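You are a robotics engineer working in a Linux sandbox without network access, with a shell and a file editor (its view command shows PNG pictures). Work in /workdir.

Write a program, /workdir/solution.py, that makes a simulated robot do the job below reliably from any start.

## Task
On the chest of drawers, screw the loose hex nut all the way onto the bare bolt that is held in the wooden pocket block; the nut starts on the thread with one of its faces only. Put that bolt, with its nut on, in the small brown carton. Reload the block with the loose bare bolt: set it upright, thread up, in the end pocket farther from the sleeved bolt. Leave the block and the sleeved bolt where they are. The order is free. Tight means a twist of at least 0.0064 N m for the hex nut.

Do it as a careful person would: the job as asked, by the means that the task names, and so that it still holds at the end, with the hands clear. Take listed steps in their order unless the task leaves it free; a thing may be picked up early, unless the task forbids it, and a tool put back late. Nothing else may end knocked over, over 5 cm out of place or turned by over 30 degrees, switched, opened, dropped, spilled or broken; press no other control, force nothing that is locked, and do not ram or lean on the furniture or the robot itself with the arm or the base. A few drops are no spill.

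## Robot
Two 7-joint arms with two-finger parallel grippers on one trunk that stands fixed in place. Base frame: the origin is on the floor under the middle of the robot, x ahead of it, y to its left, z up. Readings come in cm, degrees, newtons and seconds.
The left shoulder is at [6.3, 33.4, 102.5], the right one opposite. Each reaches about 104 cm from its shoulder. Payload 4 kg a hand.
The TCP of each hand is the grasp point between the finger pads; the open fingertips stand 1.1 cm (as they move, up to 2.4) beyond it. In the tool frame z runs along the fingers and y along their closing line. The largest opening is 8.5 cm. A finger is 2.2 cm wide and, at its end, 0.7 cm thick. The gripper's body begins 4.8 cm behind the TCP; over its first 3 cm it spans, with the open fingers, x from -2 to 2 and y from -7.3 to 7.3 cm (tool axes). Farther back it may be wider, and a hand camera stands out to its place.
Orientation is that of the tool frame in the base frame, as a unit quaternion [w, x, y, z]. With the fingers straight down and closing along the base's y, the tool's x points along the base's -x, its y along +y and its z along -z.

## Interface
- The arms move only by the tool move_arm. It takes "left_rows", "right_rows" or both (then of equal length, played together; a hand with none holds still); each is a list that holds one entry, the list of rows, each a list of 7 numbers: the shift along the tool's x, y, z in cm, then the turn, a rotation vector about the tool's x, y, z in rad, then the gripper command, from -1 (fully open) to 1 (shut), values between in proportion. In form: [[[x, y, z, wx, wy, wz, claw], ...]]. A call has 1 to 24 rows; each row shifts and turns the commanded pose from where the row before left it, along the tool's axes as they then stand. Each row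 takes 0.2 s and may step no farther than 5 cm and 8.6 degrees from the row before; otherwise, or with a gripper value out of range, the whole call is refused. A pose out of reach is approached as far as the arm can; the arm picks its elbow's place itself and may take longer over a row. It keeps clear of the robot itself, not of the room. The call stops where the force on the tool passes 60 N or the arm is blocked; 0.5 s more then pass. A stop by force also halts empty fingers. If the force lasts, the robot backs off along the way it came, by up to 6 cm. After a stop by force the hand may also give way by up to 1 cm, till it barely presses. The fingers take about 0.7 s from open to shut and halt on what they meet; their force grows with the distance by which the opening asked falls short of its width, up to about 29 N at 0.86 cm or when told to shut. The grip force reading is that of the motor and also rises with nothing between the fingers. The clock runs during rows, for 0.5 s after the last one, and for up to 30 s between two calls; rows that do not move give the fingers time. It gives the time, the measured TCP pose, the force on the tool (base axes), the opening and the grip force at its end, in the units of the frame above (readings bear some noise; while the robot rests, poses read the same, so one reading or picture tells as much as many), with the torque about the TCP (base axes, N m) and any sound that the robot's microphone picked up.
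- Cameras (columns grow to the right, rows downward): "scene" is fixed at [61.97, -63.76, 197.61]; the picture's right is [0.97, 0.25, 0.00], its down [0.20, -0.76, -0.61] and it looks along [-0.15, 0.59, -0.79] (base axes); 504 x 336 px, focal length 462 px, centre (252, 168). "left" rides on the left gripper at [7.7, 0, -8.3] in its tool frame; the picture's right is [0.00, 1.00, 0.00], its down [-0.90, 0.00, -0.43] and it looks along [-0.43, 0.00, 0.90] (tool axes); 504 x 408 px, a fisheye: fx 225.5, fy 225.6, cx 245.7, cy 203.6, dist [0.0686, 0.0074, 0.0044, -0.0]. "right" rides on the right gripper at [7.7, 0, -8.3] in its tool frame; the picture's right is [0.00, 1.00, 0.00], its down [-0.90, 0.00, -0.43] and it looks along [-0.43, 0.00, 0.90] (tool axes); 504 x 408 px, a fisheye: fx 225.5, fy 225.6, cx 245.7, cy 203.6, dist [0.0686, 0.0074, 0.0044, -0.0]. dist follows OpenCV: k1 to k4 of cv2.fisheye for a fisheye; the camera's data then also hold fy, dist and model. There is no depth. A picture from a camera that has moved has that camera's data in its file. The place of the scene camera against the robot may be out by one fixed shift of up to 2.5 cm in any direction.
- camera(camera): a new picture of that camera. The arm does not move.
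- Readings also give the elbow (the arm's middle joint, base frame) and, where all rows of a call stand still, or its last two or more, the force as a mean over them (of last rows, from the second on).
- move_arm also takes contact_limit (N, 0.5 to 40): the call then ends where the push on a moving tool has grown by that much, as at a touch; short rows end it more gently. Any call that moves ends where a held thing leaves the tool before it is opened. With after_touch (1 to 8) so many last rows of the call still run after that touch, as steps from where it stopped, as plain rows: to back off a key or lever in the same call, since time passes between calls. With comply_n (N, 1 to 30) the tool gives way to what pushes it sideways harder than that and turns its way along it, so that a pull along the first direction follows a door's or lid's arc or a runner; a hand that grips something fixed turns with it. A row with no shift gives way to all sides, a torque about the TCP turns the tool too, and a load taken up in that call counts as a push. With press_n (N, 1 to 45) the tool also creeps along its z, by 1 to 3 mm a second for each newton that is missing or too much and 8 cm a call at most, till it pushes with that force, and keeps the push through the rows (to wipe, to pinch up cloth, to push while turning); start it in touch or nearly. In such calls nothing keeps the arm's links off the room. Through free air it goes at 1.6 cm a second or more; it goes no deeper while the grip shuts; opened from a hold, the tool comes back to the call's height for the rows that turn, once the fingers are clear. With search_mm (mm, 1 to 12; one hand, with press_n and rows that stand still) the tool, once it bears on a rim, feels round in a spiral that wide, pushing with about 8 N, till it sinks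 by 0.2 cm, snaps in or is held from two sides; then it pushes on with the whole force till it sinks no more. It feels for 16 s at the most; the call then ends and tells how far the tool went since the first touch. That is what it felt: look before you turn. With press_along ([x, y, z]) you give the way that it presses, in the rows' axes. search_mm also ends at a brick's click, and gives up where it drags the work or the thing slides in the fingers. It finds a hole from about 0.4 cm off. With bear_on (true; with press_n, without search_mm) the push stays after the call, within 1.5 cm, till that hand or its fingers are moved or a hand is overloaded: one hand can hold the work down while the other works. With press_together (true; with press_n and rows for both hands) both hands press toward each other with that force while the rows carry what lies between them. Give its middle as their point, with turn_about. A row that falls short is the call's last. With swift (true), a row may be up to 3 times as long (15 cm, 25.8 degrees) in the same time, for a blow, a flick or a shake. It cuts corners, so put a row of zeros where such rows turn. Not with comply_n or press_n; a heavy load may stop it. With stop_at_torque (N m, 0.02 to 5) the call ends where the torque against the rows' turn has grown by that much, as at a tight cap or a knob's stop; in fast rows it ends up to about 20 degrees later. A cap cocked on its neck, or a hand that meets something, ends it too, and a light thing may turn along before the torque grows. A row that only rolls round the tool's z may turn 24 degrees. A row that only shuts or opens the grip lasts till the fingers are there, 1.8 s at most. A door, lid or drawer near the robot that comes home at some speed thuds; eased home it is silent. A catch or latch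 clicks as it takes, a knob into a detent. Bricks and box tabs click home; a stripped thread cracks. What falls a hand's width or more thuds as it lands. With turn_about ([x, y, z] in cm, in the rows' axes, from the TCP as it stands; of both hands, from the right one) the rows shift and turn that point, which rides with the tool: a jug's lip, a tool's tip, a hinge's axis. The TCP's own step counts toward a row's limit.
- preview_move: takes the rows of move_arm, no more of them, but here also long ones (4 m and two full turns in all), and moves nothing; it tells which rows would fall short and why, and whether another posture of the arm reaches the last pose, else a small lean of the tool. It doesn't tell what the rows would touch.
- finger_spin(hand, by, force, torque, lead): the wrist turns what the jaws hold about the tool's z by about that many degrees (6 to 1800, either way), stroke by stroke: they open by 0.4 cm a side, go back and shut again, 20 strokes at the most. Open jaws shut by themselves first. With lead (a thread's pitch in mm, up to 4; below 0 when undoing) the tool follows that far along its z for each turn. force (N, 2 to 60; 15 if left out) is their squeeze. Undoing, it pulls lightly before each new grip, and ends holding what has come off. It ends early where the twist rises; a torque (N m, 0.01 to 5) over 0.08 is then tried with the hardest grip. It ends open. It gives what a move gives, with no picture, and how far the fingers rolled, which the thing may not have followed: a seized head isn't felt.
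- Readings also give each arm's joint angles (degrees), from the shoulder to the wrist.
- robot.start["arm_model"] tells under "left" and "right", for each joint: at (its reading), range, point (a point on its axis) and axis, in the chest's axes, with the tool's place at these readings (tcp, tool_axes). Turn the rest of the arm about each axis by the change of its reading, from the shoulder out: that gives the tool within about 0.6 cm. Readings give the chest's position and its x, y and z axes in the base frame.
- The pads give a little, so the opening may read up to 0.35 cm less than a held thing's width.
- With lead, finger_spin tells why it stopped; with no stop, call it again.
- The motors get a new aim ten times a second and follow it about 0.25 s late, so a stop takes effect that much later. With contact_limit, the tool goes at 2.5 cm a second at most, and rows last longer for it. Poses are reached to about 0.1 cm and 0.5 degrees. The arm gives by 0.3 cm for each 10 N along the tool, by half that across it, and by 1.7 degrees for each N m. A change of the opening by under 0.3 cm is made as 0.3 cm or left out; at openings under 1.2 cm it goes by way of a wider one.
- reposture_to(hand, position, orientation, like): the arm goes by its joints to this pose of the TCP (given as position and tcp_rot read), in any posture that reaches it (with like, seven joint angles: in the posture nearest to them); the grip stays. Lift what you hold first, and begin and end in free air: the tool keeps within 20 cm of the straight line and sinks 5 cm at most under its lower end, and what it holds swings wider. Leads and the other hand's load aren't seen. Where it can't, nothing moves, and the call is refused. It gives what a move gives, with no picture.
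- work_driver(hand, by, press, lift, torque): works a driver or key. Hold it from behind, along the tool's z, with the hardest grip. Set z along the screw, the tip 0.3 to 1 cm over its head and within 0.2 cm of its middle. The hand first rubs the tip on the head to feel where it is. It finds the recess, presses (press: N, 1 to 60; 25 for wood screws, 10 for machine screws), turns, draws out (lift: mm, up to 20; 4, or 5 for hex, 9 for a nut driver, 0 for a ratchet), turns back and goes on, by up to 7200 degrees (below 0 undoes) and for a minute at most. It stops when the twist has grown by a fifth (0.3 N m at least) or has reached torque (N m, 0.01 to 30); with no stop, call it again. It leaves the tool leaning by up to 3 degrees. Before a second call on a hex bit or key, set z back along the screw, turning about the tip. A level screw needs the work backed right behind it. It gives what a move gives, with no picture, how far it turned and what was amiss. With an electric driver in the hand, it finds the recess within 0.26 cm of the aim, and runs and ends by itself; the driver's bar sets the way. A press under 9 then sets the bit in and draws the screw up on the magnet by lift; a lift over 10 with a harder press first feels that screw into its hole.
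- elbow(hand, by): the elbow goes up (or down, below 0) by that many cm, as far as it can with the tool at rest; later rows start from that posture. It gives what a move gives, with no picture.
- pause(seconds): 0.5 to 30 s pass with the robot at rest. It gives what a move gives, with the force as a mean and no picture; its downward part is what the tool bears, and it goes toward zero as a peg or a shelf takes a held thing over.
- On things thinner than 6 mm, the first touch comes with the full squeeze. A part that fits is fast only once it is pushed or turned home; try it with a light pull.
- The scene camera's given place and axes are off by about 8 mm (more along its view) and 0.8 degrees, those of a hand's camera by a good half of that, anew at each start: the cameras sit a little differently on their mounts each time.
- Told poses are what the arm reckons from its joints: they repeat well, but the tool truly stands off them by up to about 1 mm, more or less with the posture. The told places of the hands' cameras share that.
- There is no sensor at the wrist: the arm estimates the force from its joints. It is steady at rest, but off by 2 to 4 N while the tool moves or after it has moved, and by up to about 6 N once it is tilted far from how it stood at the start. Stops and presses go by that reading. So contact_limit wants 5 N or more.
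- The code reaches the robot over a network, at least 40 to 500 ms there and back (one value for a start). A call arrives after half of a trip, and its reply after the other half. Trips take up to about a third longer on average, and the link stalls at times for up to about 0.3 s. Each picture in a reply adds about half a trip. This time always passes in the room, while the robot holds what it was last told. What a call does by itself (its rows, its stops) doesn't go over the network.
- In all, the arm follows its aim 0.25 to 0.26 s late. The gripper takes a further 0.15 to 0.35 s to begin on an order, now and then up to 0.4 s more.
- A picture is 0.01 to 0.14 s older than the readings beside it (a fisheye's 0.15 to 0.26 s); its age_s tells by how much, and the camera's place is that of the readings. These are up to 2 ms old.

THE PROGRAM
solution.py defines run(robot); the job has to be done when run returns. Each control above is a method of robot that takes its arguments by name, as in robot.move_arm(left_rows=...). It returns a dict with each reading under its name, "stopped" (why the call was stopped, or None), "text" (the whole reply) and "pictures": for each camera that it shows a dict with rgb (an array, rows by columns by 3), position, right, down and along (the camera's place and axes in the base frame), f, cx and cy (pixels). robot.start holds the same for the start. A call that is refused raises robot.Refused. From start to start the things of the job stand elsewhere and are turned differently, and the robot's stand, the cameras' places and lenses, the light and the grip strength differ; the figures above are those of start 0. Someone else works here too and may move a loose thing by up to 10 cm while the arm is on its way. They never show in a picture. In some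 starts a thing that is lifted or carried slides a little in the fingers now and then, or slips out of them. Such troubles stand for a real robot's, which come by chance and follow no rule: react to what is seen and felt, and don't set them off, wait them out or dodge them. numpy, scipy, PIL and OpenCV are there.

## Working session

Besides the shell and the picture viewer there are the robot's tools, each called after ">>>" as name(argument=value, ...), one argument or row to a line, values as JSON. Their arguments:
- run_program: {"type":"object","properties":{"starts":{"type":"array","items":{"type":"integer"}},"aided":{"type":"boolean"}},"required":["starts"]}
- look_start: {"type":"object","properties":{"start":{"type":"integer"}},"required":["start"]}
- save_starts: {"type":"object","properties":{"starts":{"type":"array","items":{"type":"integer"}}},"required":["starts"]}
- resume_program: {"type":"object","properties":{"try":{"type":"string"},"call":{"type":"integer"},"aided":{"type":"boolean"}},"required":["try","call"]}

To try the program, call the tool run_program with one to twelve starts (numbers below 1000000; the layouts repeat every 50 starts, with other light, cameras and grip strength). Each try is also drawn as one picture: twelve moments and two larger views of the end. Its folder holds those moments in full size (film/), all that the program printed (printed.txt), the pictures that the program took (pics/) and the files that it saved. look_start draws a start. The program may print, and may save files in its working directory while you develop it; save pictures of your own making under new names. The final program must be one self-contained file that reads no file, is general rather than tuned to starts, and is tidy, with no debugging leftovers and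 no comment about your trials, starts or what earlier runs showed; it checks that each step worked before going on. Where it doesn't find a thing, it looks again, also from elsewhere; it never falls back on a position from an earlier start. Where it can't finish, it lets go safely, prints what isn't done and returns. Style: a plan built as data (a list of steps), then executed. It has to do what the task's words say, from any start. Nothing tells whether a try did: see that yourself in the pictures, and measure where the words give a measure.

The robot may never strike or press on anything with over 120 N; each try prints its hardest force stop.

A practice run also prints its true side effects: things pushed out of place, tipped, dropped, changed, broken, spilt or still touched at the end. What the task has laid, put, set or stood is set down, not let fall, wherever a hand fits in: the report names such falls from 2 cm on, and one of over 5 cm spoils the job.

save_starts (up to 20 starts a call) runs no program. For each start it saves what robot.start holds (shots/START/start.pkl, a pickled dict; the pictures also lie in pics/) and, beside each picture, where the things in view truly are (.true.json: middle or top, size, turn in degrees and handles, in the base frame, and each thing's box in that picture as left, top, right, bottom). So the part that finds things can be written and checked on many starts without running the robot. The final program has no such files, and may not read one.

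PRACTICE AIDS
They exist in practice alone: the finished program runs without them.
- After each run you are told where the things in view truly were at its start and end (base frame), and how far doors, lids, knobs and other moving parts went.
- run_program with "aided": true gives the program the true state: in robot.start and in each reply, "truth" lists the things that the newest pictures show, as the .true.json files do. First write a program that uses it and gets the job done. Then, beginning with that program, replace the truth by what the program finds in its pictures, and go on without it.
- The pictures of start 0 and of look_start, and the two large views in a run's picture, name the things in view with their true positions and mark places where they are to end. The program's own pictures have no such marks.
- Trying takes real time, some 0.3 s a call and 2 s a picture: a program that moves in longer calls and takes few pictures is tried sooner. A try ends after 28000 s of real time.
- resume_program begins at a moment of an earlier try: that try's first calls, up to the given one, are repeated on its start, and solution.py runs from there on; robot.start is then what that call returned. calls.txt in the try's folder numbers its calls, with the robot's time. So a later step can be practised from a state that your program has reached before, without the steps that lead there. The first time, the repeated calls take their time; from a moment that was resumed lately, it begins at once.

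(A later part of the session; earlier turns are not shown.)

```bash
cd /workdir && sed -n 1,480p solution.py
```

```text
"""Screws the loose nut onto the block's bare bolt, lays that bolt in the carton and reloads the block.

Lengths are in cm and angles in degrees. A thing's pose is (x, y, z, yaw) in the base frame.
"""
from collections import Counter
from contextlib import suppress
from dataclasses import dataclass, field, replace
from functools import partial
from typing import Callable

import cv2
import numpy as np
from scipy.spatial.transform import Rotation

UP = np.array([0.0, 0.0, 1.0])
MAX_GAP = 8.5
POSES_A_CALL = 22


def spin(axis, degrees):
    """Rotation matrix about a unit axis."""
    return cv2.Rodrigues(np.asarray(axis, float) * np.radians(degrees))[0]


def turn_of(matrix):
    """Rotation vector of a rotation matrix."""
    return Rotation.from_matrix(matrix).as_rotvec()


def toward(heading):
    """Level unit vector of a heading in degrees."""
    return np.array([np.cos(np.radians(heading)), np.sin(np.radians(heading)), 0.0])


def heading_of(vector):
    return float(np.degrees(np.arctan2(vector[1], vector[0])))


def apart(first, second):
    """Level distance between two places."""
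    return float(np.hypot(*(first[:2] - second[:2])))


def wrap(degrees, period=360.0):
    return (degrees + period / 2) % period - period / 2


@dataclass(frozen=True)
class Pose:
    """The tool's point `hold` stands at `point`; the fingers lean by `tilt` toward `heading`.

    With no roll the hand's camera is on the upper side, with half a turn of roll on the lower.
    """
    point: np.ndarray
    heading: float
    tilt: float
    roll: float = 0.0
    hold: np.ndarray = field(default_factory=lambda: np.zeros(3))
    lean: np.ndarray = field(default_factory=lambda: np.zeros(3))

    @property
    def axes(self):
        pointing = spin(UP, self.heading) @ spin([0, 1, 0], -self.tilt) @ np.diag([1.0, -1, -1])
        return spin(self.lean, 1) @ pointing @ spin(UP, self.roll)

    @property
    def tcp(self):
        return self.point - self.axes @ self.hold

    def but(self, **changes):
        return replace(self, **changes)

    def shifted(self, shift):
        return self.but(point=self.point + shift)

    def way_to(self, goal, step, turn):
        """Even steps up to the goal, turning about the goal's held point."""
        start = np.r_[self.tcp + self.axes @ goal.hold, self.heading, self.tilt, self.roll, self.lean]
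        change = np.r_[goal.point, goal.heading, goal.tilt, goal.roll, goal.lean] - start
        angle = np.hypot(abs(change[3]) + abs(change[5]), change[4]) + np.linalg.norm(change[6:])
        length = np.linalg.norm(change[:3]) + np.radians(angle) * np.linalg.norm(goal.hold)
        count = int(np.ceil(max(1, length / step, angle / turn)))
        states = [start + change * (i + 1) / count for i in range(count)]
        return [Pose(s[:3], *s[3:6], goal.hold, s[6:]) for s in states]


class Trouble(Exception):
    """A step did not work out."""


class Lost(Trouble):
    """The thing in work is no longer in the hand or where it was put."""


class Cramped(Trouble):
    """The hand has no room, or the arm cannot reach."""


class Arm:
    def __init__(self, robot, side):
        self.robot, self.side = robot, side
        self.model = {key: np.array(value) for key, value in robot.start["arm_model"][side].items()}
        self.chest = np.array(robot.start["chest position"]), np.array(robot.start["chest axes"]).T
        self.read(robot.start)
        self.opening = min(self.gap, MAX_GAP)
        self.pose = None

    def read(self, reply):
        self.reply = reply
        self.tcp = np.array(reply[self.side + "_position"])
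        self.axes = Rotation.from_quat(np.roll(reply[self.side + "_tcp_rot"], -1)).as_matrix()
        self.gap = reply[self.side + "_finger_gap"]
        self.joints = np.array(reply[self.side + "_joint angles"])

    def at(self, tool_point):
        return self.tcp + self.axes @ tool_point

    def to_tool(self, point):
        return self.axes.T @ (point - self.tcp)

    def kinematics(self, joints):
        """Tool place, tool axes and Jacobian at these joint angles."""
        shift, turn = self.chest
        axes, points = [], []
        for axis, point, angle in zip(self.model["axis"], self.model["point"], joints - self.model["at"]):
            axes.append(turn @ axis)
            points.append(turn @ point + shift)
            turn = turn @ spin(axis, angle)
            shift = points[-1] - turn @ point
        tcp = turn @ self.model["tcp"] + shift
        jacobian = np.vstack([np.cross(axes, tcp - np.array(points)).T, np.transpose(axes)])
        return tcp, turn @ self.model["tool_axes"].T, jacobian

    def room(self, route):
        """The least margin in degrees that any joint keeps to its limits along a route."""
        joints, pose, least = self.joints, self.pose, np.inf
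        low, high = self.model["range"].T
        for goal in route:
            for pose in pose.way_to(goal, 5.0, 15.0):
                goal_tcp, goal_axes = pose.tcp, pose.axes
                for _ in range(5):
                    tcp, axes, jacobian = self.kinematics(joints)
                    error = np.r_[goal_tcp - tcp, turn_of(goal_axes @ axes.T)]
                    joints = joints + np.degrees(np.linalg.pinv(jacobian) @ error)
                least = min(least, (joints - low).min(), (high - joints).min())
                if least < 0 or np.linalg.norm(error[:3]) > 0.5:
                    return -1.0
        return least

    def rows(self, poses):
        """The steps from where the tool stands through the poses."""
        tcp, axes = self.tcp, self.axes
        for pose in poses:
            step = np.r_[axes.T @ (pose.tcp - tcp), turn_of(axes.T @ pose.axes)]
            parts = int(np.ceil(max(np.linalg.norm(step[:3]) / 4.9, np.linalg.norm(step[3:]) / 0.149, 1)))
            yield from [[*(step / parts).tolist(), 1 - 2 * self.opening / MAX_GAP]] * parts
            tcp, axes = pose.tcp, pose.axes

    def miss(self, pose):
        """How far the tool stands from a pose, a tenth of a radian counting as a centimetre."""
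        return np.linalg.norm(np.r_[self.at(pose.hold) - pose.point, 10 * turn_of(self.axes.T @ pose.axes)])

    def play(self, poses, **options):
        """Moves through the poses. Tells whether the tool was stopped by a touch on the way."""
        for first in range(0, len(poses), POSES_A_CALL):
            part = poses[first:first + POSES_A_CALL]
            self.read(self.robot.move_arm(**{self.side + "_rows": [list(self.rows(part))]}, **options))
            stopped, short = bool(self.reply["stopped"]), self.miss(part[-1]) > 1.5
            if stopped or short:
                nearest = min([self.pose] + part, key=self.miss)
                self.pose = nearest.but(point=self.at(nearest.hold))
                if not stopped:
                    raise Cramped(f"the {self.side} arm does not reach there")
                if "contact_limit" not in options:
                    raise Trouble(f"the {self.side} arm was stopped: {self.reply['stopped']}")
                return True
            self.pose = part[-1]
        return False

    def go(self, *route, step=3.0, within=0.4):
        """Moves through free air and corrects what is left of the error."""
        poses = [self.pose]
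        for goal in route:
            poses += poses[-1].way_to(goal, step, 7.5)
        goal, poses = route[-1], poses[1:]
        for _ in range(4):
            self.play(poses + [goal] * (3 if within < 0.2 else 1))
            if np.linalg.norm(self.at(goal.hold) - goal.point) < within:
                break
            poses = [goal]

    def feel(self, goal, step=0.1):
        """Creeps toward the goal. Tells whether it touched something: it was stopped, or is held short of the goal."""
        if not self.play(self.pose.way_to(goal, step, 2.0), contact_limit=6.0):
            if np.linalg.norm(self.at(goal.hold) - goal.point) < 0.3:
                return False
            self.pose = goal.but(point=self.at(goal.hold))
        return True

    def grip(self, opening):
        self.opening = opening
        row = [0.0] * 6 + [1 - 2 * opening / MAX_GAP]
        self.read(self.robot.move_arm(**{self.side + "_rows": [[row]]}))
        return self.gap

    def reposture(self, pose, like):
        orientation = np.roll(Rotation.from_matrix(pose.axes).as_quat(), 1)
        self.read(self.robot.reposture_to(hand=self.side, position=pose.tcp.tolist(),
                                          orientation=orientation.tolist(), like=like))
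        self.pose = pose


LIGHT, PINK, WARM = range(3)


def fingertip(gap):
    """How far the fingertips stand beyond the TCP."""
    return np.sqrt(5.715 ** 2 - ((gap - 1.3) / 2) ** 2) - 3.335


def finger_parts(gap):
    """Convex pieces of the two fingers, each as its corners in the tool frame."""
    half, tip = gap / 2, fingertip(gap)
    outlines = [(1.1, [(half, tip), (half + 0.7, tip), (half + 1.25, tip - 0.7), (half + 1.25, tip - 3.75),
                       (half, tip - 3.75)]),
                (1.4, [(half + 0.2, tip - 3.5), (half + 1.6, tip - 3.5), (half + 3.0, tip - 4.4),
                       (half + 3.0, tip - 5.4), (half + 0.2, tip - 5.4)]),
                (2.0, [(half, tip - 4.8), (half + 3.0, tip - 4.8), (7.0, -6.5), (7.0, -8.0), (0.5, -8.0), (0.5, -6.5)])]
    return [np.array([(x, side * y, z) for x in (-width, width) for y, z in outline])
            for width, outline in outlines for side in (-1, 1)]


def grid(*ranges):
    """All combinations of the given values, one per row."""
    return np.stack(np.meshgrid(*ranges, indexing="ij"), -1).reshape(-1, len(ranges))


def steps(reach, step):
    return np.arange(-reach, reach + step / 2, step)


def climb(score, start, step, halvings=3):
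    """Pattern search for the best parameters; `score` rates many rows of parameters at once."""
    best, step = np.array(start, float), np.array(step, float)
    pattern = grid(*[[0, -1, 1]] * len(best))
    for _ in range(60):
        scores = score(best + pattern * step)
        index = int(np.argmax(scores))
        best = best + pattern[index] * step
        if index == 0:
            step, halvings = step / 2, halvings - 1
            if halvings < 0:
                break
    return best, float(scores[index])


def search(score, start, reach, step, halvings=3):
    """A grid search round `start`, refined by climbing."""
    trials = np.array(start) + grid(*[steps(r, s) for r, s in zip(reach, step)])
    scores = np.concatenate([score(part) for part in np.array_split(trials, len(trials) // 4000 + 1)])
    return climb(score, trials[np.argmax(scores)], np.array(step) / 2, halvings)


class View:
    """One picture of a hand's camera, as lightness, pinkness and warmth, scaled so that wood is (1, 0, 0)."""

    def __init__(self, picture, arm, offset):
        self.lens = picture
        self.axes = np.array([picture[key] for key in ("right", "down", "along")])
        self.tcp, self.tool, self.gap = arm.tcp, arm.axes, arm.gap
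        self.place = picture["position"] + self.tool @ offset
        rgb = cv2.GaussianBlur(picture["rgb"].astype(np.float32), (0, 0), 0.6)
        warmth = (rgb[..., 0] - rgb[..., 2]) / (rgb.sum(-1) + 150)
        wood = np.median(rgb[warmth >= 0.6 * np.percentile(warmth, 93)], axis=0)
        scaled, overexposed = rgb / wood, rgb[..., :1] > 250
        red, green, blue = cv2.split(np.where(overexposed, np.minimum(scaled, scaled[..., :1]), scaled))
        self.image = cv2.merge([(red + green + blue) / 3, (red + blue) / 2 - green, red - blue])
        self.free = np.zeros(red.shape, np.float32)
        cv2.circle(self.free, (int(picture["cx"]), int(picture["cy"])), 262, 1.0, -1)
        for part in finger_parts(self.gap):
            cv2.fillConvexPoly(self.free, cv2.convexHull(self.pixels(self.from_tool(part)).astype(np.int32)), 0.0)

    def from_tool(self, points):
        return self.tcp + points @ self.tool.T

    def pixels(self, points):
        lens = self.lens
        x, y, z = np.moveaxis((points - self.place) @ self.axes.T, -1, 0)
        radius = np.hypot(x, y) + 1e-9
        angle = np.arctan2(radius, z)
        scale = angle * np.polyval([*lens["dist"][::-1], 1], angle ** 2) / radius
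        return np.stack([lens["cx"] + lens["f"] * x * scale, lens["cy"] + lens["fy"] * y * scale], -1)

    def rays(self, pixels):
        lens = self.lens
        matrix = np.array([[lens["f"], 0, lens["cx"]], [0, lens["fy"], lens["cy"]], [0, 0, 1]])
        flat = cv2.fisheye.undistortPoints(np.reshape(pixels, (-1, 1, 2)).astype(float), matrix, lens["dist"])[:, 0]
        return np.c_[flat, np.ones(len(flat))] @ self.axes

    def read(self, image, pixels):
        flat = pixels.reshape(-1, pixels.shape[-2], 2).astype(np.float32)
        values = cv2.remap(image, flat, None, cv2.INTER_LINEAR, borderMode=cv2.BORDER_CONSTANT)
        return values.reshape(pixels.shape[:-1] + image.shape[2:])

    def colour(self, points):
        return self.read(self.image, self.pixels(points))

    def sees(self, points):
        """Which points are in the picture and not behind the fingers."""
        return self.read(self.free, self.pixels(points)) > 0.99

    def both_sides(self, points, outward, width):
        """The colours `width` pixels outside and inside an outline."""
        middle = self.pixels(points)
        along = self.pixels(points + 0.05 * outward) - middle
        along *= width / (np.linalg.norm(along, axis=-1, keepdims=True) + 1e-9)
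        return self.read(self.image, middle + along), self.read(self.image, middle - along)


def saturation(colours):
    return colours[..., WARM] / (colours[..., LIGHT] + 0.1)


def pad_outline(gap):
    """Points on the pads' edges as the hand's camera sees them, with the way out of the pad at each."""
    half, tip, points, outward = gap / 2, fingertip(gap), [], []
    edges = [((0.95, half + 0.1, tip - 0.15), (0.95, half + 0.6, tip - 0.15), (0, 0, 1), 8),
             ((0.8, half, tip - 0.15), (-0.8, half, tip - 0.15), (0, -1, 0), 8),
             ((-1.1, half, tip - 0.4), (-1.1, half, tip - 3.0), (0, -1, 0), 8),
             ((1.1, half + 0.7, tip - 0.2), (1.1, half + 0.7, tip - 0.6), (0, 1, 0), 4)]
    for side in ([1, 1, 1], [1, -1, 1]):
        for start, end, normal, count in edges:
            points += list(np.linspace(start, end, count) * side)
            outward += [np.multiply(normal, side)] * count
    return np.array(points), np.array(outward)


def camera_offset(views):
    """Where the camera truly sits against its told place (tool axes), from the finger pads in its pictures."""
    def score(offsets, width=1.0):
        total = 0
        for view in views:
            points, outward = pad_outline(view.gap)
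            outside, inside = view.both_sides(view.from_tool(points - offsets[:, None]), outward @ view.tool.T, width)
            total += np.tanh((outside - inside)[..., LIGHT] / 0.6).mean(-1) / len(views)
        return total

    rough, _ = search(lambda offsets: score(offsets, 2.0), np.zeros(3), [1.2] * 3, [0.15] * 3, 0)
    return climb(score, rough, [0.06] * 3)[0]


class Map:
    """A picture redrawn from above onto a level plane, round the point below the camera."""

    def __init__(self, view, level, cell, reach=30.0):
        across = steps(reach, cell)
        self.cell = cell
        self.points = grid(view.place[0] + across, view.place[1] + across, [level]).reshape(len(across), -1, 3)
        pixels = view.pixels(self.points)
        self.image, self.seen = view.read(view.image, pixels), (view.read(view.free, pixels) > 0.99).astype(np.uint8)

    def ring(self, inner, outer):
        across = steps(np.ceil(outer / self.cell) * self.cell, self.cell)
        distance = np.hypot(across[:, None], across)
        return ((distance >= inner) & (distance <= outer)).astype(np.uint8)

    def mean(self, shape):
        return cv2.filter2D(self.image, -1, shape / shape.sum())

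    def clear(self, radius):
        """Where all within the radius is in view."""
        return cv2.erode(self.seen, self.ring(0, radius))

    def peaks(self, scores, least, spacing, count=5):
        """The best few places that score at least so much and lie apart."""
        scores, found = scores.copy(), []
        while len(found) < count and scores.max() >= least:
            found.append(self.points[np.unravel_index(scores.argmax(), scores.shape)])
            scores[np.linalg.norm(self.points - found[-1], axis=-1) < spacing] = -np.inf
        return found


POCKETS, POCKET_PITCH, POCKET_SIDE, POCKET_DEPTH = 6, 5.0, 1.3, 1.2
BLOCK_SIZE = np.array([32.0, 7.0, 2.4])
BOLT_LENGTH, SHANK_RADIUS, FOOT_RADIUS = 6.5, 0.4, 0.6
BOLT_RISE = BOLT_LENGTH - POCKET_DEPTH


def placed(poses, points):
    """Points of a thing at several poses (x, y, z, yaw), shaped poses by points by 3."""
    poses = np.atleast_2d(poses)
    cos, sin = np.cos(np.radians(poses[:, 3:4])), np.sin(np.radians(poses[:, 3:4]))
    x, y, z = np.transpose(points)
    return np.stack([x * cos - y * sin, x * sin + y * cos, z + 0 * cos], -1) + poses[:, None, :3]


def polygon(corners, count, z=0.0):
    """Points along the sides of a level anticlockwise polygon and the way out of it at each."""
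    corners = np.c_[corners, np.full(len(corners), z)]
    sides = np.roll(corners, -1, 0) - corners
    share = (np.arange(count) + 1) / (count + 1)
    points = corners[:, None] + sides[:, None] * share[:, None]
    outward = np.cross(sides, UP) / np.linalg.norm(sides, axis=1, keepdims=True)
    return points.reshape(-1, 3), np.repeat(outward, count, 0)


def rectangle(length, width, count, z=0.0):
    return polygon(np.array([(1, -1), (1, 1), (-1, 1), (-1, -1)]) * [length / 2, width / 2], count, z)


def ring(radius, count=16, z=0.0):
    angles = np.arange(count) * 2 * np.pi / count
    return np.c_[radius * np.cos(angles), radius * np.sin(angles), np.full(count, z)]


def outline_colours(view, poses, points, outward, width):
    """The colours outside and inside a thing's outline at each of several poses."""
    return view.both_sides(placed(poses, points), placed(poses * [0, 0, 0, 1], outward), width)


def outline_step(view, poses, points, outward, width):
    return np.subtract(*outline_colours(view, poses, points, outward, width))


POCKET_PLACES = np.outer(np.arange(POCKETS) - (POCKETS - 1) / 2, [POCKET_PITCH, 0, 0])


def round_pockets(block, radius, z=0.0):
    """A ring of points round each pocket's axis, at height z over the block."""
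    return placed(block, (POCKET_PLACES[:, None] + ring(radius, 16, z)).reshape(-1, 3)).reshape(POCKETS, -1, 3)


def empty_pockets(view, block):
    """How plainly each pocket shows as an empty dark square; about 1 or more where it does."""
    dark = np.percentile(view.colour(round_pockets(block, 0.3))[..., LIGHT], 75, axis=1)
    light = np.sort(view.colour(round_pockets(block, 1.45))[..., LIGHT])[:, 1]
    return np.clip(1 - dark / (light + 0.01), 0, 1) / 0.45 * view.sees(round_pockets(block, 1.45)).all(-1)


def standing_bolts(view, block):
    """How plainly a pink thread stands over each pocket; about 1 or more where one does."""
    thread, around = (view.colour(round_pockets(block, radius, BOLT_RISE - 0.5))[..., PINK] for radius in (0.25, 2.0))
    return (thread.max(-1) - np.median(around, axis=-1)) / 0.08


def sleeves(view, block):
    """How much warmer than its background the shank over each pocket is: a sleeve is, a bare shank is not."""
    shank, around = (view.colour(round_pockets(block, radius, 2.0))[..., WARM] for radius in (0.15, 2.0))
    return shank.mean(-1) - np.median(around, axis=-1)


def fit_block(view, block, level=None):
    """Refines the pose of the block's top on its empty pockets. `level` fixes its height."""
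    used = empty_pockets(view, block) > 0.9
    if used.sum() < 2:
        return None
    points, outward = rectangle(POCKET_SIDE, POCKET_SIDE, 3)
    points, outward = (POCKET_PLACES[used][:, None] + points).reshape(-1, 3), np.tile(outward, (used.sum(), 1))
    middle = placed(block, [POCKET_PLACES[used].mean(0)])[0, 0]
    points = points - POCKET_PLACES[used].mean(0)
    sight = (middle - view.place) / (middle - view.place)[2]

    def poses(rows):
        rise = rows[:, 3:] if level is None else level - middle[2]
        return np.c_[middle + rows[:, :3] * [1, 1, 0] + rise * sight, block[3] + rows[:, 2]]

    best = np.zeros(4 if level is None else 3)
    for width, step in ((2.0, 0.1), (1.0, 0.04)):
        best, _ = climb(lambda rows: outline_step(view, poses(rows), points, outward, width)[..., LIGHT].mean(-1),
                        best, step * np.array([1, 1, 5, 2])[:len(best)], 2)
    pose = poses(best[None])
    return np.r_[placed(pose, [-POCKET_PLACES[used].mean(0)])[0, 0], pose[0, 3]]


def dark_spots(view):
    """Small dark spots on wood: the way to each per cm of drop, and its width on the same scale."""
    light = view.image[..., LIGHT]
    darkness = 1 - light / (cv2.medianBlur(cv2.convertScaleAbs(light, alpha=100), 41) / 100 + 0.02)
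    _, _, stats, centres = cv2.connectedComponentsWithStats((darkness > 0.36).astype(np.uint8))
    keep = (stats[:, 4] >= 5) & (stats[:, 2:4].max(1) < 40) & (view.read(view.free, centres[None])[0] > 0.99)
```

```bash
cd /workdir && sed -n 480,900p solution.py
```

```text
    keep = (stats[:, 4] >= 5) & (stats[:, 2:4].max(1) < 40) & (view.read(view.free, centres[None])[0] > 0.99)
    centres, areas = centres[keep], stats[keep, 4]
    if not len(centres):
        return np.zeros((0, 3)), np.zeros(0)
    rays = np.array([view.rays(centres + shift) for shift in ([0, 0], [1, 0], [0, 1])])
    steep = rays[0, :, 2] < -0.3 * np.linalg.norm(rays[0], axis=1)
    ways = rays[:, steep] / -rays[:, steep, 2:]
    return ways[0], np.sqrt(areas[steep] * np.abs(np.cross(ways[1] - ways[0], ways[2] - ways[0])[:, 2]))


def pocket_rows(view):
    """Block poses that put three or more dark spots on pockets."""
    ways, widths = dark_spots(view)
    found = []
    for first, second in zip(*np.triu_indices(len(ways), 1)):
        pitch = ways[second] - ways[first]
        drop = POCKET_PITCH / (np.linalg.norm(pitch) + 1e-9)
        fits = np.abs(widths * drop / POCKET_SIDE - 0.95) < 0.45
        if not (8 < drop < 60 and fits[first] and fits[second]):
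            continue
        slots = np.round((ways - ways[first]) @ pitch / (pitch @ pitch))
        miss = np.linalg.norm(ways - ways[first] - np.outer(slots, pitch), axis=1) * drop
        near = fits & (miss < 0.35 + 0.15 * np.abs(slots - 0.5)) & (np.abs(slots - 0.5) < POCKETS - 1)
        if len(set(slots[near])) < 3 or np.ptp(slots[near]) >= POCKETS:
            continue
        pitch, origin = np.polyfit(slots[near], ways[near], 1)
        drop = POCKET_PITCH / np.linalg.norm(pitch)
        for end in np.arange(slots[near].max() - POCKETS + 1, slots[near].min() + 1):
            found.append(np.r_[view.place + drop * (origin + (end + (POCKETS - 1) / 2) * pitch), heading_of(pitch)])
    return found


def find_block(view):
    """The pose of the block's top, if each of its pockets shows either empty or with a bolt."""
    def evidence(block):
        return np.maximum(empty_pockets(view, block), standing_bolts(view, block)).clip(0, 1)

    rows = pocket_rows(view)
    block = fit_block(view, max(rows, key=lambda row: evidence(row).sum())) if rows else None
    return block if block is not None and evidence(block).min() > 0.7 else None


def read_block(view):
    """The block's pose, with pocket 0 at the end farther from the sleeved bolt, and the two bolts' pockets."""
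    block = find_block(view)
    if block is None:
        return None
    filled = np.flatnonzero(standing_bolts(view, block) > 0.6)
    warmth = sleeves(view, block)[filled]
    if len(filled) != 2 or np.ptp(warmth) < 0.08:
        return None
    bare, sleeved = filled[np.argsort(warmth)]
    if sleeved < POCKETS / 2:
        return block + [0, 0, 0, 180], POCKETS - 1 - bare, POCKETS - 1 - sleeved
    return block, bare, sleeved


def fit_pocket(view, pocket, yaw):
    """The middle of one empty pocket near a place, and how plainly its rim shows, up to 1."""
    rim, outward = rectangle(POCKET_SIDE, POCKET_SIDE, 4)

    def score(places):
        poses = np.c_[places, np.tile([pocket[2], yaw], (len(places), 1))]
        return np.tanh(outline_step(view, poses, rim, outward, 1.2)[..., LIGHT] / 0.6).mean(-1)

    place, plain = search(score, pocket[:2], [1.0, 1.0], [0.1, 0.1])
    return np.r_[place, pocket[2]], plain


NUT_FLATS, NUT_HEIGHT, NUT_HOLE, THREAD_PITCH = 1.36, 0.65, 0.68, 0.125
DARK_INSIDE, LIGHT_INSIDE, PINK_INSIDE = [4.0, 0, 0], [-4.0, 0, 0], [0, -12.5, 0]


def small_holes(view, level):
    """Places on a level that are darker than a nut-sized ring round them, best first."""
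    plane = Map(view, level, 0.12)
    hole, face, ground = (plane.mean(plane.ring(*radii))[..., LIGHT] for radii in ((0, 0.2), (0.45, 0.7), (1.0, 1.3)))
    scores = np.minimum(1 - hole / (face + 0.05), face / (ground + 0.05) - 0.45)
    return plane.peaks(scores * plane.clear(1.5), 0.2, 1.5, 20)


def looks_like_nut(view, top):
    """Whether the ring round a hole is greenish and light all the way, with no more metal beside it."""
    face, ground, around = (view.colour(top + ring(radius, 32)) for radius in (0.55, 1.05, 1.5))
    return (np.percentile(face[:, LIGHT], 10) > 0.6 * np.median(ground[:, LIGHT]) and face[:, PINK].mean() < -0.005
            and np.percentile(saturation(around), 3) > -0.095)


def fit_disc(view, centre, radius, reach, contrast):
    """Centres a level circle on a colour step, weighted by `contrast`. Gives its middle and the step, up to 1."""
    rim = ring(radius)

    def score(places):
        poses = np.c_[places, np.tile([centre[2], 0], (len(places), 1))]
        return np.tanh(outline_step(view, poses, rim, rim / radius, 1.5) @ contrast).mean(-1)

    place, step = search(score, centre[:2], [reach, reach], [0.1, 0.1])
    return np.r_[place, centre[2]], step


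def unlikeness(colours, ground):
    return np.linalg.norm((colours - ground) * [0.5, 15, 3], axis=-1)


def nut_corner(view, top):
    """The heading of one of the nut's corners, from the sixfold ripple in the colours round it."""
    rim = ring(0.76, 72)
    ripple = unlikeness(view.colour(top + rim), np.median(view.colour(top + ring(1.05, 72)), axis=0))
    return np.degrees(np.angle(np.fft.ifft(ripple)[6])) / 6


def find_nuts(view, level):
    """Poses of the top of a nut that lies on a level, a corner along their x, best first."""
    fits = [fit_disc(view, place, NUT_HOLE / 2, 0.4, DARK_INSIDE) for place in small_holes(view, level + NUT_HEIGHT)]
    return [np.r_[top, nut_corner(view, top)] for top, plain in sorted(fits, key=lambda fit: -fit[1])
            if plain > 0.74 and looks_like_nut(view, top)]


def uncovered(view, nut, heading):
    """The area of thread that shows beyond a held nut, and of wood that shows through its hole."""
    square = grid(steps(0.8, 0.05), steps(0.8, 0.05), [0])
    beyond = view.colour(nut + toward(heading) - 0.8 * UP + square)
    hole = view.colour(nut + square[np.linalg.norm(square, axis=1) < NUT_HOLE / 2])
    return (np.sum(beyond[:, PINK] > 0.06) + np.sum((hole[:, LIGHT] > 0.6) & (hole[:, WARM] > -0.03))) * 0.05 ** 2


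CARTON_SIZE = np.array([13.0, 9.5, 5.0])


@dataclass(frozen=True)
class BoltEnd:
    """Places along a bolt from its middle, how much pinker than wood they are, and their least contrast sideways."""
    stations: tuple
    tint: float
    contrast: float


BARE_END, NUTTED_END = BoltEnd((-2.3, -2.6, -2.9), 0.06, -0.2), BoltEnd((-2.8, -3.0, -3.2), -0.03, 0.35)


def fit_carton(view, centre):
    """The pose of the carton's rim near a place, and how plainly its rim and floor edges show, up to 1."""
    rim, outward = rectangle(*CARTON_SIZE[:2] - 0.15, 7)
    points, outward = np.r_[rim, rim - CARTON_SIZE[2] * UP], np.r_[outward, outward]
    weights = np.repeat([2 / 3, 1 / 3], len(rim)) / len(rim)

    def score(rows, width):
        outside, inside = outline_colours(view, np.insert(rows, 2, centre[2], axis=1), points, outward, width)
        edge = np.abs(np.log((outside[..., LIGHT] + 0.1) / (inside[..., LIGHT] + 0.1))) / 0.15
        browner = (saturation(inside) - saturation(outside)).clip(0) / 0.05
        return np.tanh((edge + browner) / width) @ weights

    rough, _ = search(lambda rows: score(rows, 1.6), np.r_[centre[:2], 0], [3.5, 3.5, 90], [0.35, 0.35, 4], 1)
    best, plain = climb(lambda rows: score(rows, 1.0), rough, [0.1, 0.1, 1], 1)
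    return np.insert(best, 2, centre[2]), plain


def find_cartons(view, table):
    """Poses of the carton's rim round dark brown patches, best first."""
    plane = Map(view, table + CARTON_SIZE[2], 0.4, 40.0)
    patch = plane.mean(plane.ring(0, 4.0))
    likeness = np.minimum(saturation(patch) / 0.06, (0.9 - patch[..., LIGHT]) / 0.15) * plane.clear(2.0)
    fits = [fit_carton(view, place) for place in plane.peaks(likeness, 0.3, 6.0, 3)]
    return [pose for pose, plain in sorted(fits, key=lambda fit: -fit[1]) if plain > 0.66]


def metal_in_carton(view, carton):
    """The area of the carton's floor that is covered by something less brown than card."""
    floor = placed(carton, grid(steps(4.5, 0.1), steps(3.5, 0.1), [0.7 - CARTON_SIZE[2]]))[0]
    brown = saturation(view.colour(floor))[view.sees(floor)]
    return (brown < np.median(brown) - 0.08).sum() * 0.1 ** 2


def lying_bolt_cues(view, poses, end):
    """Rates poses of a lying bolt, its cone along their x: a green ridge on wood, the threaded end, their borders."""
    stations = np.r_[np.linspace(0.3, 2.9, 8), 3.7, -0.4, end.stations]
    points = grid(stations, [-1.0, -0.18, 0.18, 1.0], [0])
    colours = view.colour(placed(poses, points)).reshape(len(poses), len(stations), 4, 3)
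    ridge, sides = colours[:, :, 1:3].mean(2), colours[:, :, [0, 3], PINK]
    green = np.tanh((sides.min(-1) - ridge[..., PINK]) / 0.04) * (np.abs(sides).min(-1) < 0.06)
    return np.array([green[:, :8].mean(-1),
                     np.tanh((ridge[:, 10:, PINK] - sides[:, :8].mean((1, 2))[:, None]) / end.tint).mean(-1),
                     np.tanh((ridge[:, 10:, PINK, None] - sides[:, 10:]) / end.tint).mean(1).min(-1),
                     green[:, 7] - green[:, 8],
                     np.tanh((ridge[:, 9, WARM] - ridge[:, 0, WARM]) / 0.3)])


def find_lying_bolts(view, level, end):
    """Poses of the bolts with such an end that lie on a level, best first."""
    plane = Map(view, level + 0.5, 0.2)
    green = (plane.mean(plane.ring(1.2, 1.6)) - plane.mean(plane.ring(0, 0.5)))[..., PINK]
    woody = np.abs(plane.mean(plane.ring(0, 1.6))[..., PINK]) < 0.03
    fits = []
    for place in plane.peaks(green * woody * plane.clear(0.8), 0.012, 2.5, 12):
        def poses(rows):
            turned = np.radians(rows[:, 2])
            shift = (rows[:, 0] + 1j * rows[:, 1]) * np.exp(1j * turned)
            return np.c_[place + np.c_[shift.real, shift.imag, 0 * turned], rows[:, 2]]

        best, plain = search(lambda rows: [1, 0.4, 0.3, 0.15, 0.15] @ lying_bolt_cues(view, poses(rows), end),
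                             [-1.6, 0, 0], [1.5, 0.2, 180], [0.3, 0.2, 5])
        if (lying_bolt_cues(view, poses(best[None]), end)[:3, 0] > [0.5, 0.45, end.contrast]).all():
            fits.append((poses(best[None])[0], plain))
    return [pose for pose, _ in sorted(fits, key=lambda fit: -fit[1])]


def fit_foot(view, guess):
    """The middle of an upright bolt's foot on the level of the guess, from its near rim and the cone's sides."""
    heading = heading_of(view.place - guess)
    rim = np.array([toward(angle) for angle in steps(60, 15)])
    flanks = np.array([(0, side * (FOOT_RADIUS - z / 9), z) for side in (-1, 1) for z in np.linspace(0.15, 1.6, 6)])
    points, outward = np.r_[FOOT_RADIUS * rim - 0.07 * UP, flanks], np.r_[rim - UP, np.sign(flanks) * [0, 1, 0]]

    def poses(rows):
        return np.c_[guess + rows @ [toward(heading), toward(heading + 90)], np.full(len(rows), heading)]

    def score(rows):
        edge = np.tanh(np.linalg.norm(outline_step(view, poses(rows), points, outward, 1.2) * [6, 10, 5], axis=-1))
        return edge[:, :len(rim)].mean(-1) + edge[:, len(rim):].mean(-1)

    return poses(search(score, [0, 0], [1.0, 0.2], [0.1, 0.05])[0][None])[0, :3]


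AJAR, SAFE_HEIGHT, LOOK_TILT = 2.6, 14.0, 30.0
PAD_CORNER = np.array([-1.1, 0.0, fingertip(1.3)])
READY_JOINTS = [20, 0, 0, 90, 0, 60, 0]
REST = {"left": Pose(np.array([36.0, 28.0, 118.0]), -25, 40), "right": Pose(np.array([33.0, -32.0, 118.0]), 30, 40)}
LOOKOUTS = [(0, 4), (-13, -11), (-9, 12), (9, 12), (8, -11), (22, 22), (4, 24), (-12, 24), (22, 2)]


@dataclass(frozen=True)
class Kind:
    """A small thing: how it is found, and how it is pinched where it lies, at headings `period` apart."""
    name: str
    find: Callable
    width: float
    period: float
    tilt: float


def hand_boxes(gap):
    """Boxes round the fingers, the gripper, its camera and the wrist: low and high corners in the tool frame."""
    half, tip = gap / 2, fingertip(gap)
    return np.array([[(-1.1, -half - 1.25, tip - 3.75), (1.1, half + 1.25, tip)],
                     [(-1.4, -half - 3.0, tip - 5.4), (1.4, half + 3.0, tip - 3.5)],
                     [(-2.0, -half - 4.5, -5.0), (2.0, half + 4.5, -3.0)],
                     [(-2.0, -7.3, -8.0), (2.0, 7.3, -5.0)],
                     [(-5.4, -3.75, -13.0), (3.75, 3.75, -8.0)],
                     [(3.75, -2.0, -11.2), (9.6, 2.0, -8.0)],
                     [(-4.5, -4.5, -30.0), (7.7, 4.5, -13.0)]])


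def clearance(pose, gap, points):
    """The distance from the hand to the nearest of the points."""
    local, boxes = ((points - pose.tcp) @ pose.axes)[:, None], hand_boxes(gap)
    return np.linalg.norm(local - local.clip(boxes[:, 0], boxes[:, 1]), axis=-1).min(initial=np.inf)


class Hand(Arm):
    """An arm with its camera and its load."""

    def __init__(self, robot, side):
        super().__init__(robot, side)
        self.shoulder = self.chest[0] + self.chest[1] @ self.model["point"][1]
        self.offset = np.zeros(3)
        self.taken_at = None

    def look(self):
        return View(self.robot.camera(camera=self.side)["pictures"][self.side], self, self.offset)

    def facing(self, place):
        return heading_of(place[:3] - self.shoulder)

    def carried(self, pose, place):
        """A pose taken level over a place. It keeps its heading against the arm, up to what leaves the arm reach."""
        pose = pose.but(heading=self.facing(place) + np.clip(pose.heading - self.facing(pose.point), -45, 45))
        return pose.shifted((place[:3] - pose.point) * [1, 1, 0])

    def holds(self, kind):
        return self.opening == 0 and -0.2 < self.gap - kind.width < 0.3

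    def expect(self, kind):
        if not self.holds(kind):
            raise Lost(f"the {kind.name} is not in the {self.side} hand")

    def take(self):
        self.grip(0)
        self.taken_at = self.pose

    def let_go(self, opening=AJAR):
        self.grip(opening)
        self.taken_at = None


class Bench:
    """The two hands, what is known of the things on the chest, and the ways to work among them."""

    def __init__(self, robot):
        self.left, self.right = Hand(robot, "left"), Hand(robot, "right")
        self.block = self.carton = None
        self.standing = set()

    @property
    def table(self):
        return self.block[2] - BLOCK_SIZE[2]

    @property
    def across(self):
        """The heading across the block, away from the robot."""
        straight = heading_of(self.block)
        return straight + wrap(self.block[3] + 90 - straight, 180)

    @property
    def directions(self):
        """Along the block to the robot's left, and across it."""
        return np.array([toward(self.across + 90), toward(self.across)])

    def spot(self, along, across):
        return self.block[:3] + [along, across] @ self.directions

    def pocket(self, index):
        return placed(self.block, POCKET_PLACES)[0, index]

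    def off_block(self, place):
        """How far a place lies outside the block's footprint."""
        return np.linalg.norm((np.abs(self.directions @ (place[:3] - self.block[:3])) - BLOCK_SIZE[:2] / 2).clip(0))

    def ground(self, place):
        return self.table if self.off_block(place) > 0 else self.block[2]

    def obstacles(self):
        parts = [placed(self.block, grid(steps(BLOCK_SIZE[0] / 2, 0.5), steps(BLOCK_SIZE[1] / 2, 1), [0, -1.2]))[0]]
        parts += [self.pocket(index) + ring(0.8, 6, z) for index in self.standing for z in np.linspace(1, BOLT_RISE, 5)]
        if self.carton is not None:
            parts += [placed(self.carton, rectangle(*CARTON_SIZE[:2], 16, -z)[0])[0] for z in range(5)]
        return np.vstack(parts)

    def raised(self, pose):
        return pose.shifted(max(0, self.table + SAFE_HEIGHT - pose.tcp[2]) * UP)

    def route(self, hand, goal):
        """The hand's way to a pose: up, across at a safe height, and down. The wrist rolls only over the block."""
        ends = [self.raised(hand.pose), self.raised(goal)]
        rolling = [hand.carried(end, self.block) for end in ends if abs(goal.roll - hand.pose.roll) > 45]
        return [ends[0], *rolling, ends[1], goal]

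    def park(self, hand):
        """Lifts the hand, takes it aside as far as its joints allow, and has the arm take its resting posture."""
        rest = REST[hand.side]
        if hand.pose is not rest:
            if self.block is not None:
                hand.go(self.raised(hand.pose))
                with suppress(Cramped):
                    hand.go(*self.route(hand, rest))
            hand.reposture(rest, READY_JOINTS)

    def travel(self, hand, goal, within=0.4):
        self.park(self.left if hand is self.right else self.right)
        hand.go(*self.route(hand, goal), within=within)

    def choose(self, hand, approaches, gap=AJAR, spare=0.8):
        """Of several approaches, each a list of poses, the first with room to spare, or else the least cramped."""
        points = self.obstacles()

        def merit(poses):
            higher = points[points[:, 2] > min(pose.point[2] for pose in poses) + 0.1]
            free = min(clearance(pose, gap, higher) for pose in poses)
            return min(1, free / spare, hand.room(self.route(hand, poses[0]) + poses[1:]) / 10)

        best = max(approaches, key=merit, default=None)
        if best is None or merit(best) < 0.2:
            raise Cramped(f"the {hand.side} hand has no room there")
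        return best

    def lookout_for(self, place):
        """The nearest place to look from; the hand stays over the block's surroundings."""
        way = self.directions @ (place[:3] - self.block[:3])
        return self.spot(*way.clip(np.min(LOOKOUTS, axis=0), np.max(LOOKOUTS, axis=0)))

    def looking_at(self, hand, place):
        """The pose from which the camera sees a place from above, ahead of the fingers."""
        heading = hand.facing(place)
        return Pose(np.r_[place[:2], self.table + SAFE_HEIGHT] - 8 * toward(heading), heading, LOOK_TILT)

    def look_at(self, hand, place):
        self.travel(hand, self.looking_at(hand, place))
        return hand.look()

    def calibrate(self, hand):
        """Finds where the hand's camera truly sits from its view of the fingers against the wood."""
        hand.grip(MAX_GAP)
        wide = self.look_at(hand, self.spot(*LOOKOUTS[0]))
        hand.grip(AJAR)
        hand.offset = hand.offset + camera_offset([wide, hand.look()])

    def cartons(self, view):
        return [carton for carton in find_cartons(view, self.table) if self.off_block(carton) > 4]

    def lying(self, kind, view):
        """The things of a kind that lie on the top or on the block, clear of the pockets and the carton."""
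        return [thing for level in (self.table, self.block[2]) for thing in kind.find(view, level)
                if self.ground(thing) == level and apart(thing, self.lookout_for(thing)) < 13
                and all(apart(thing, self.pocket(i)) > (3.5 if i in self.standing else 1.6) for i in range(POCKETS))
                and (self.carton is None or apart(thing, self.carton) > CARTON_SIZE[1] / 2)]

    def seek(self, hand, name, detect, last_seen=None):
        """Looks from one place after another until what `detect` finds is confirmed from above."""
        places, visited = [self.spot(*lookout) for lookout in LOOKOUTS], []
        found = detect(hand.look()) if last_seen is None else [last_seen]
        while True:
            places = [place for place in [self.lookout_for(thing) for thing in found] + places
                      if all(apart(place, other) > 2 for other in visited)
                      and hand.room(self.route(hand, self.looking_at(hand, place))) > 0]
            if not places:
                raise Trouble(f"the {name} is nowhere to be seen")
            visited.append(places[0])
            found = detect(self.look_at(hand, places[0]))
            for thing in found:
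                if apart(self.lookout_for(thing), places[0]) < 3:
                    return thing
```

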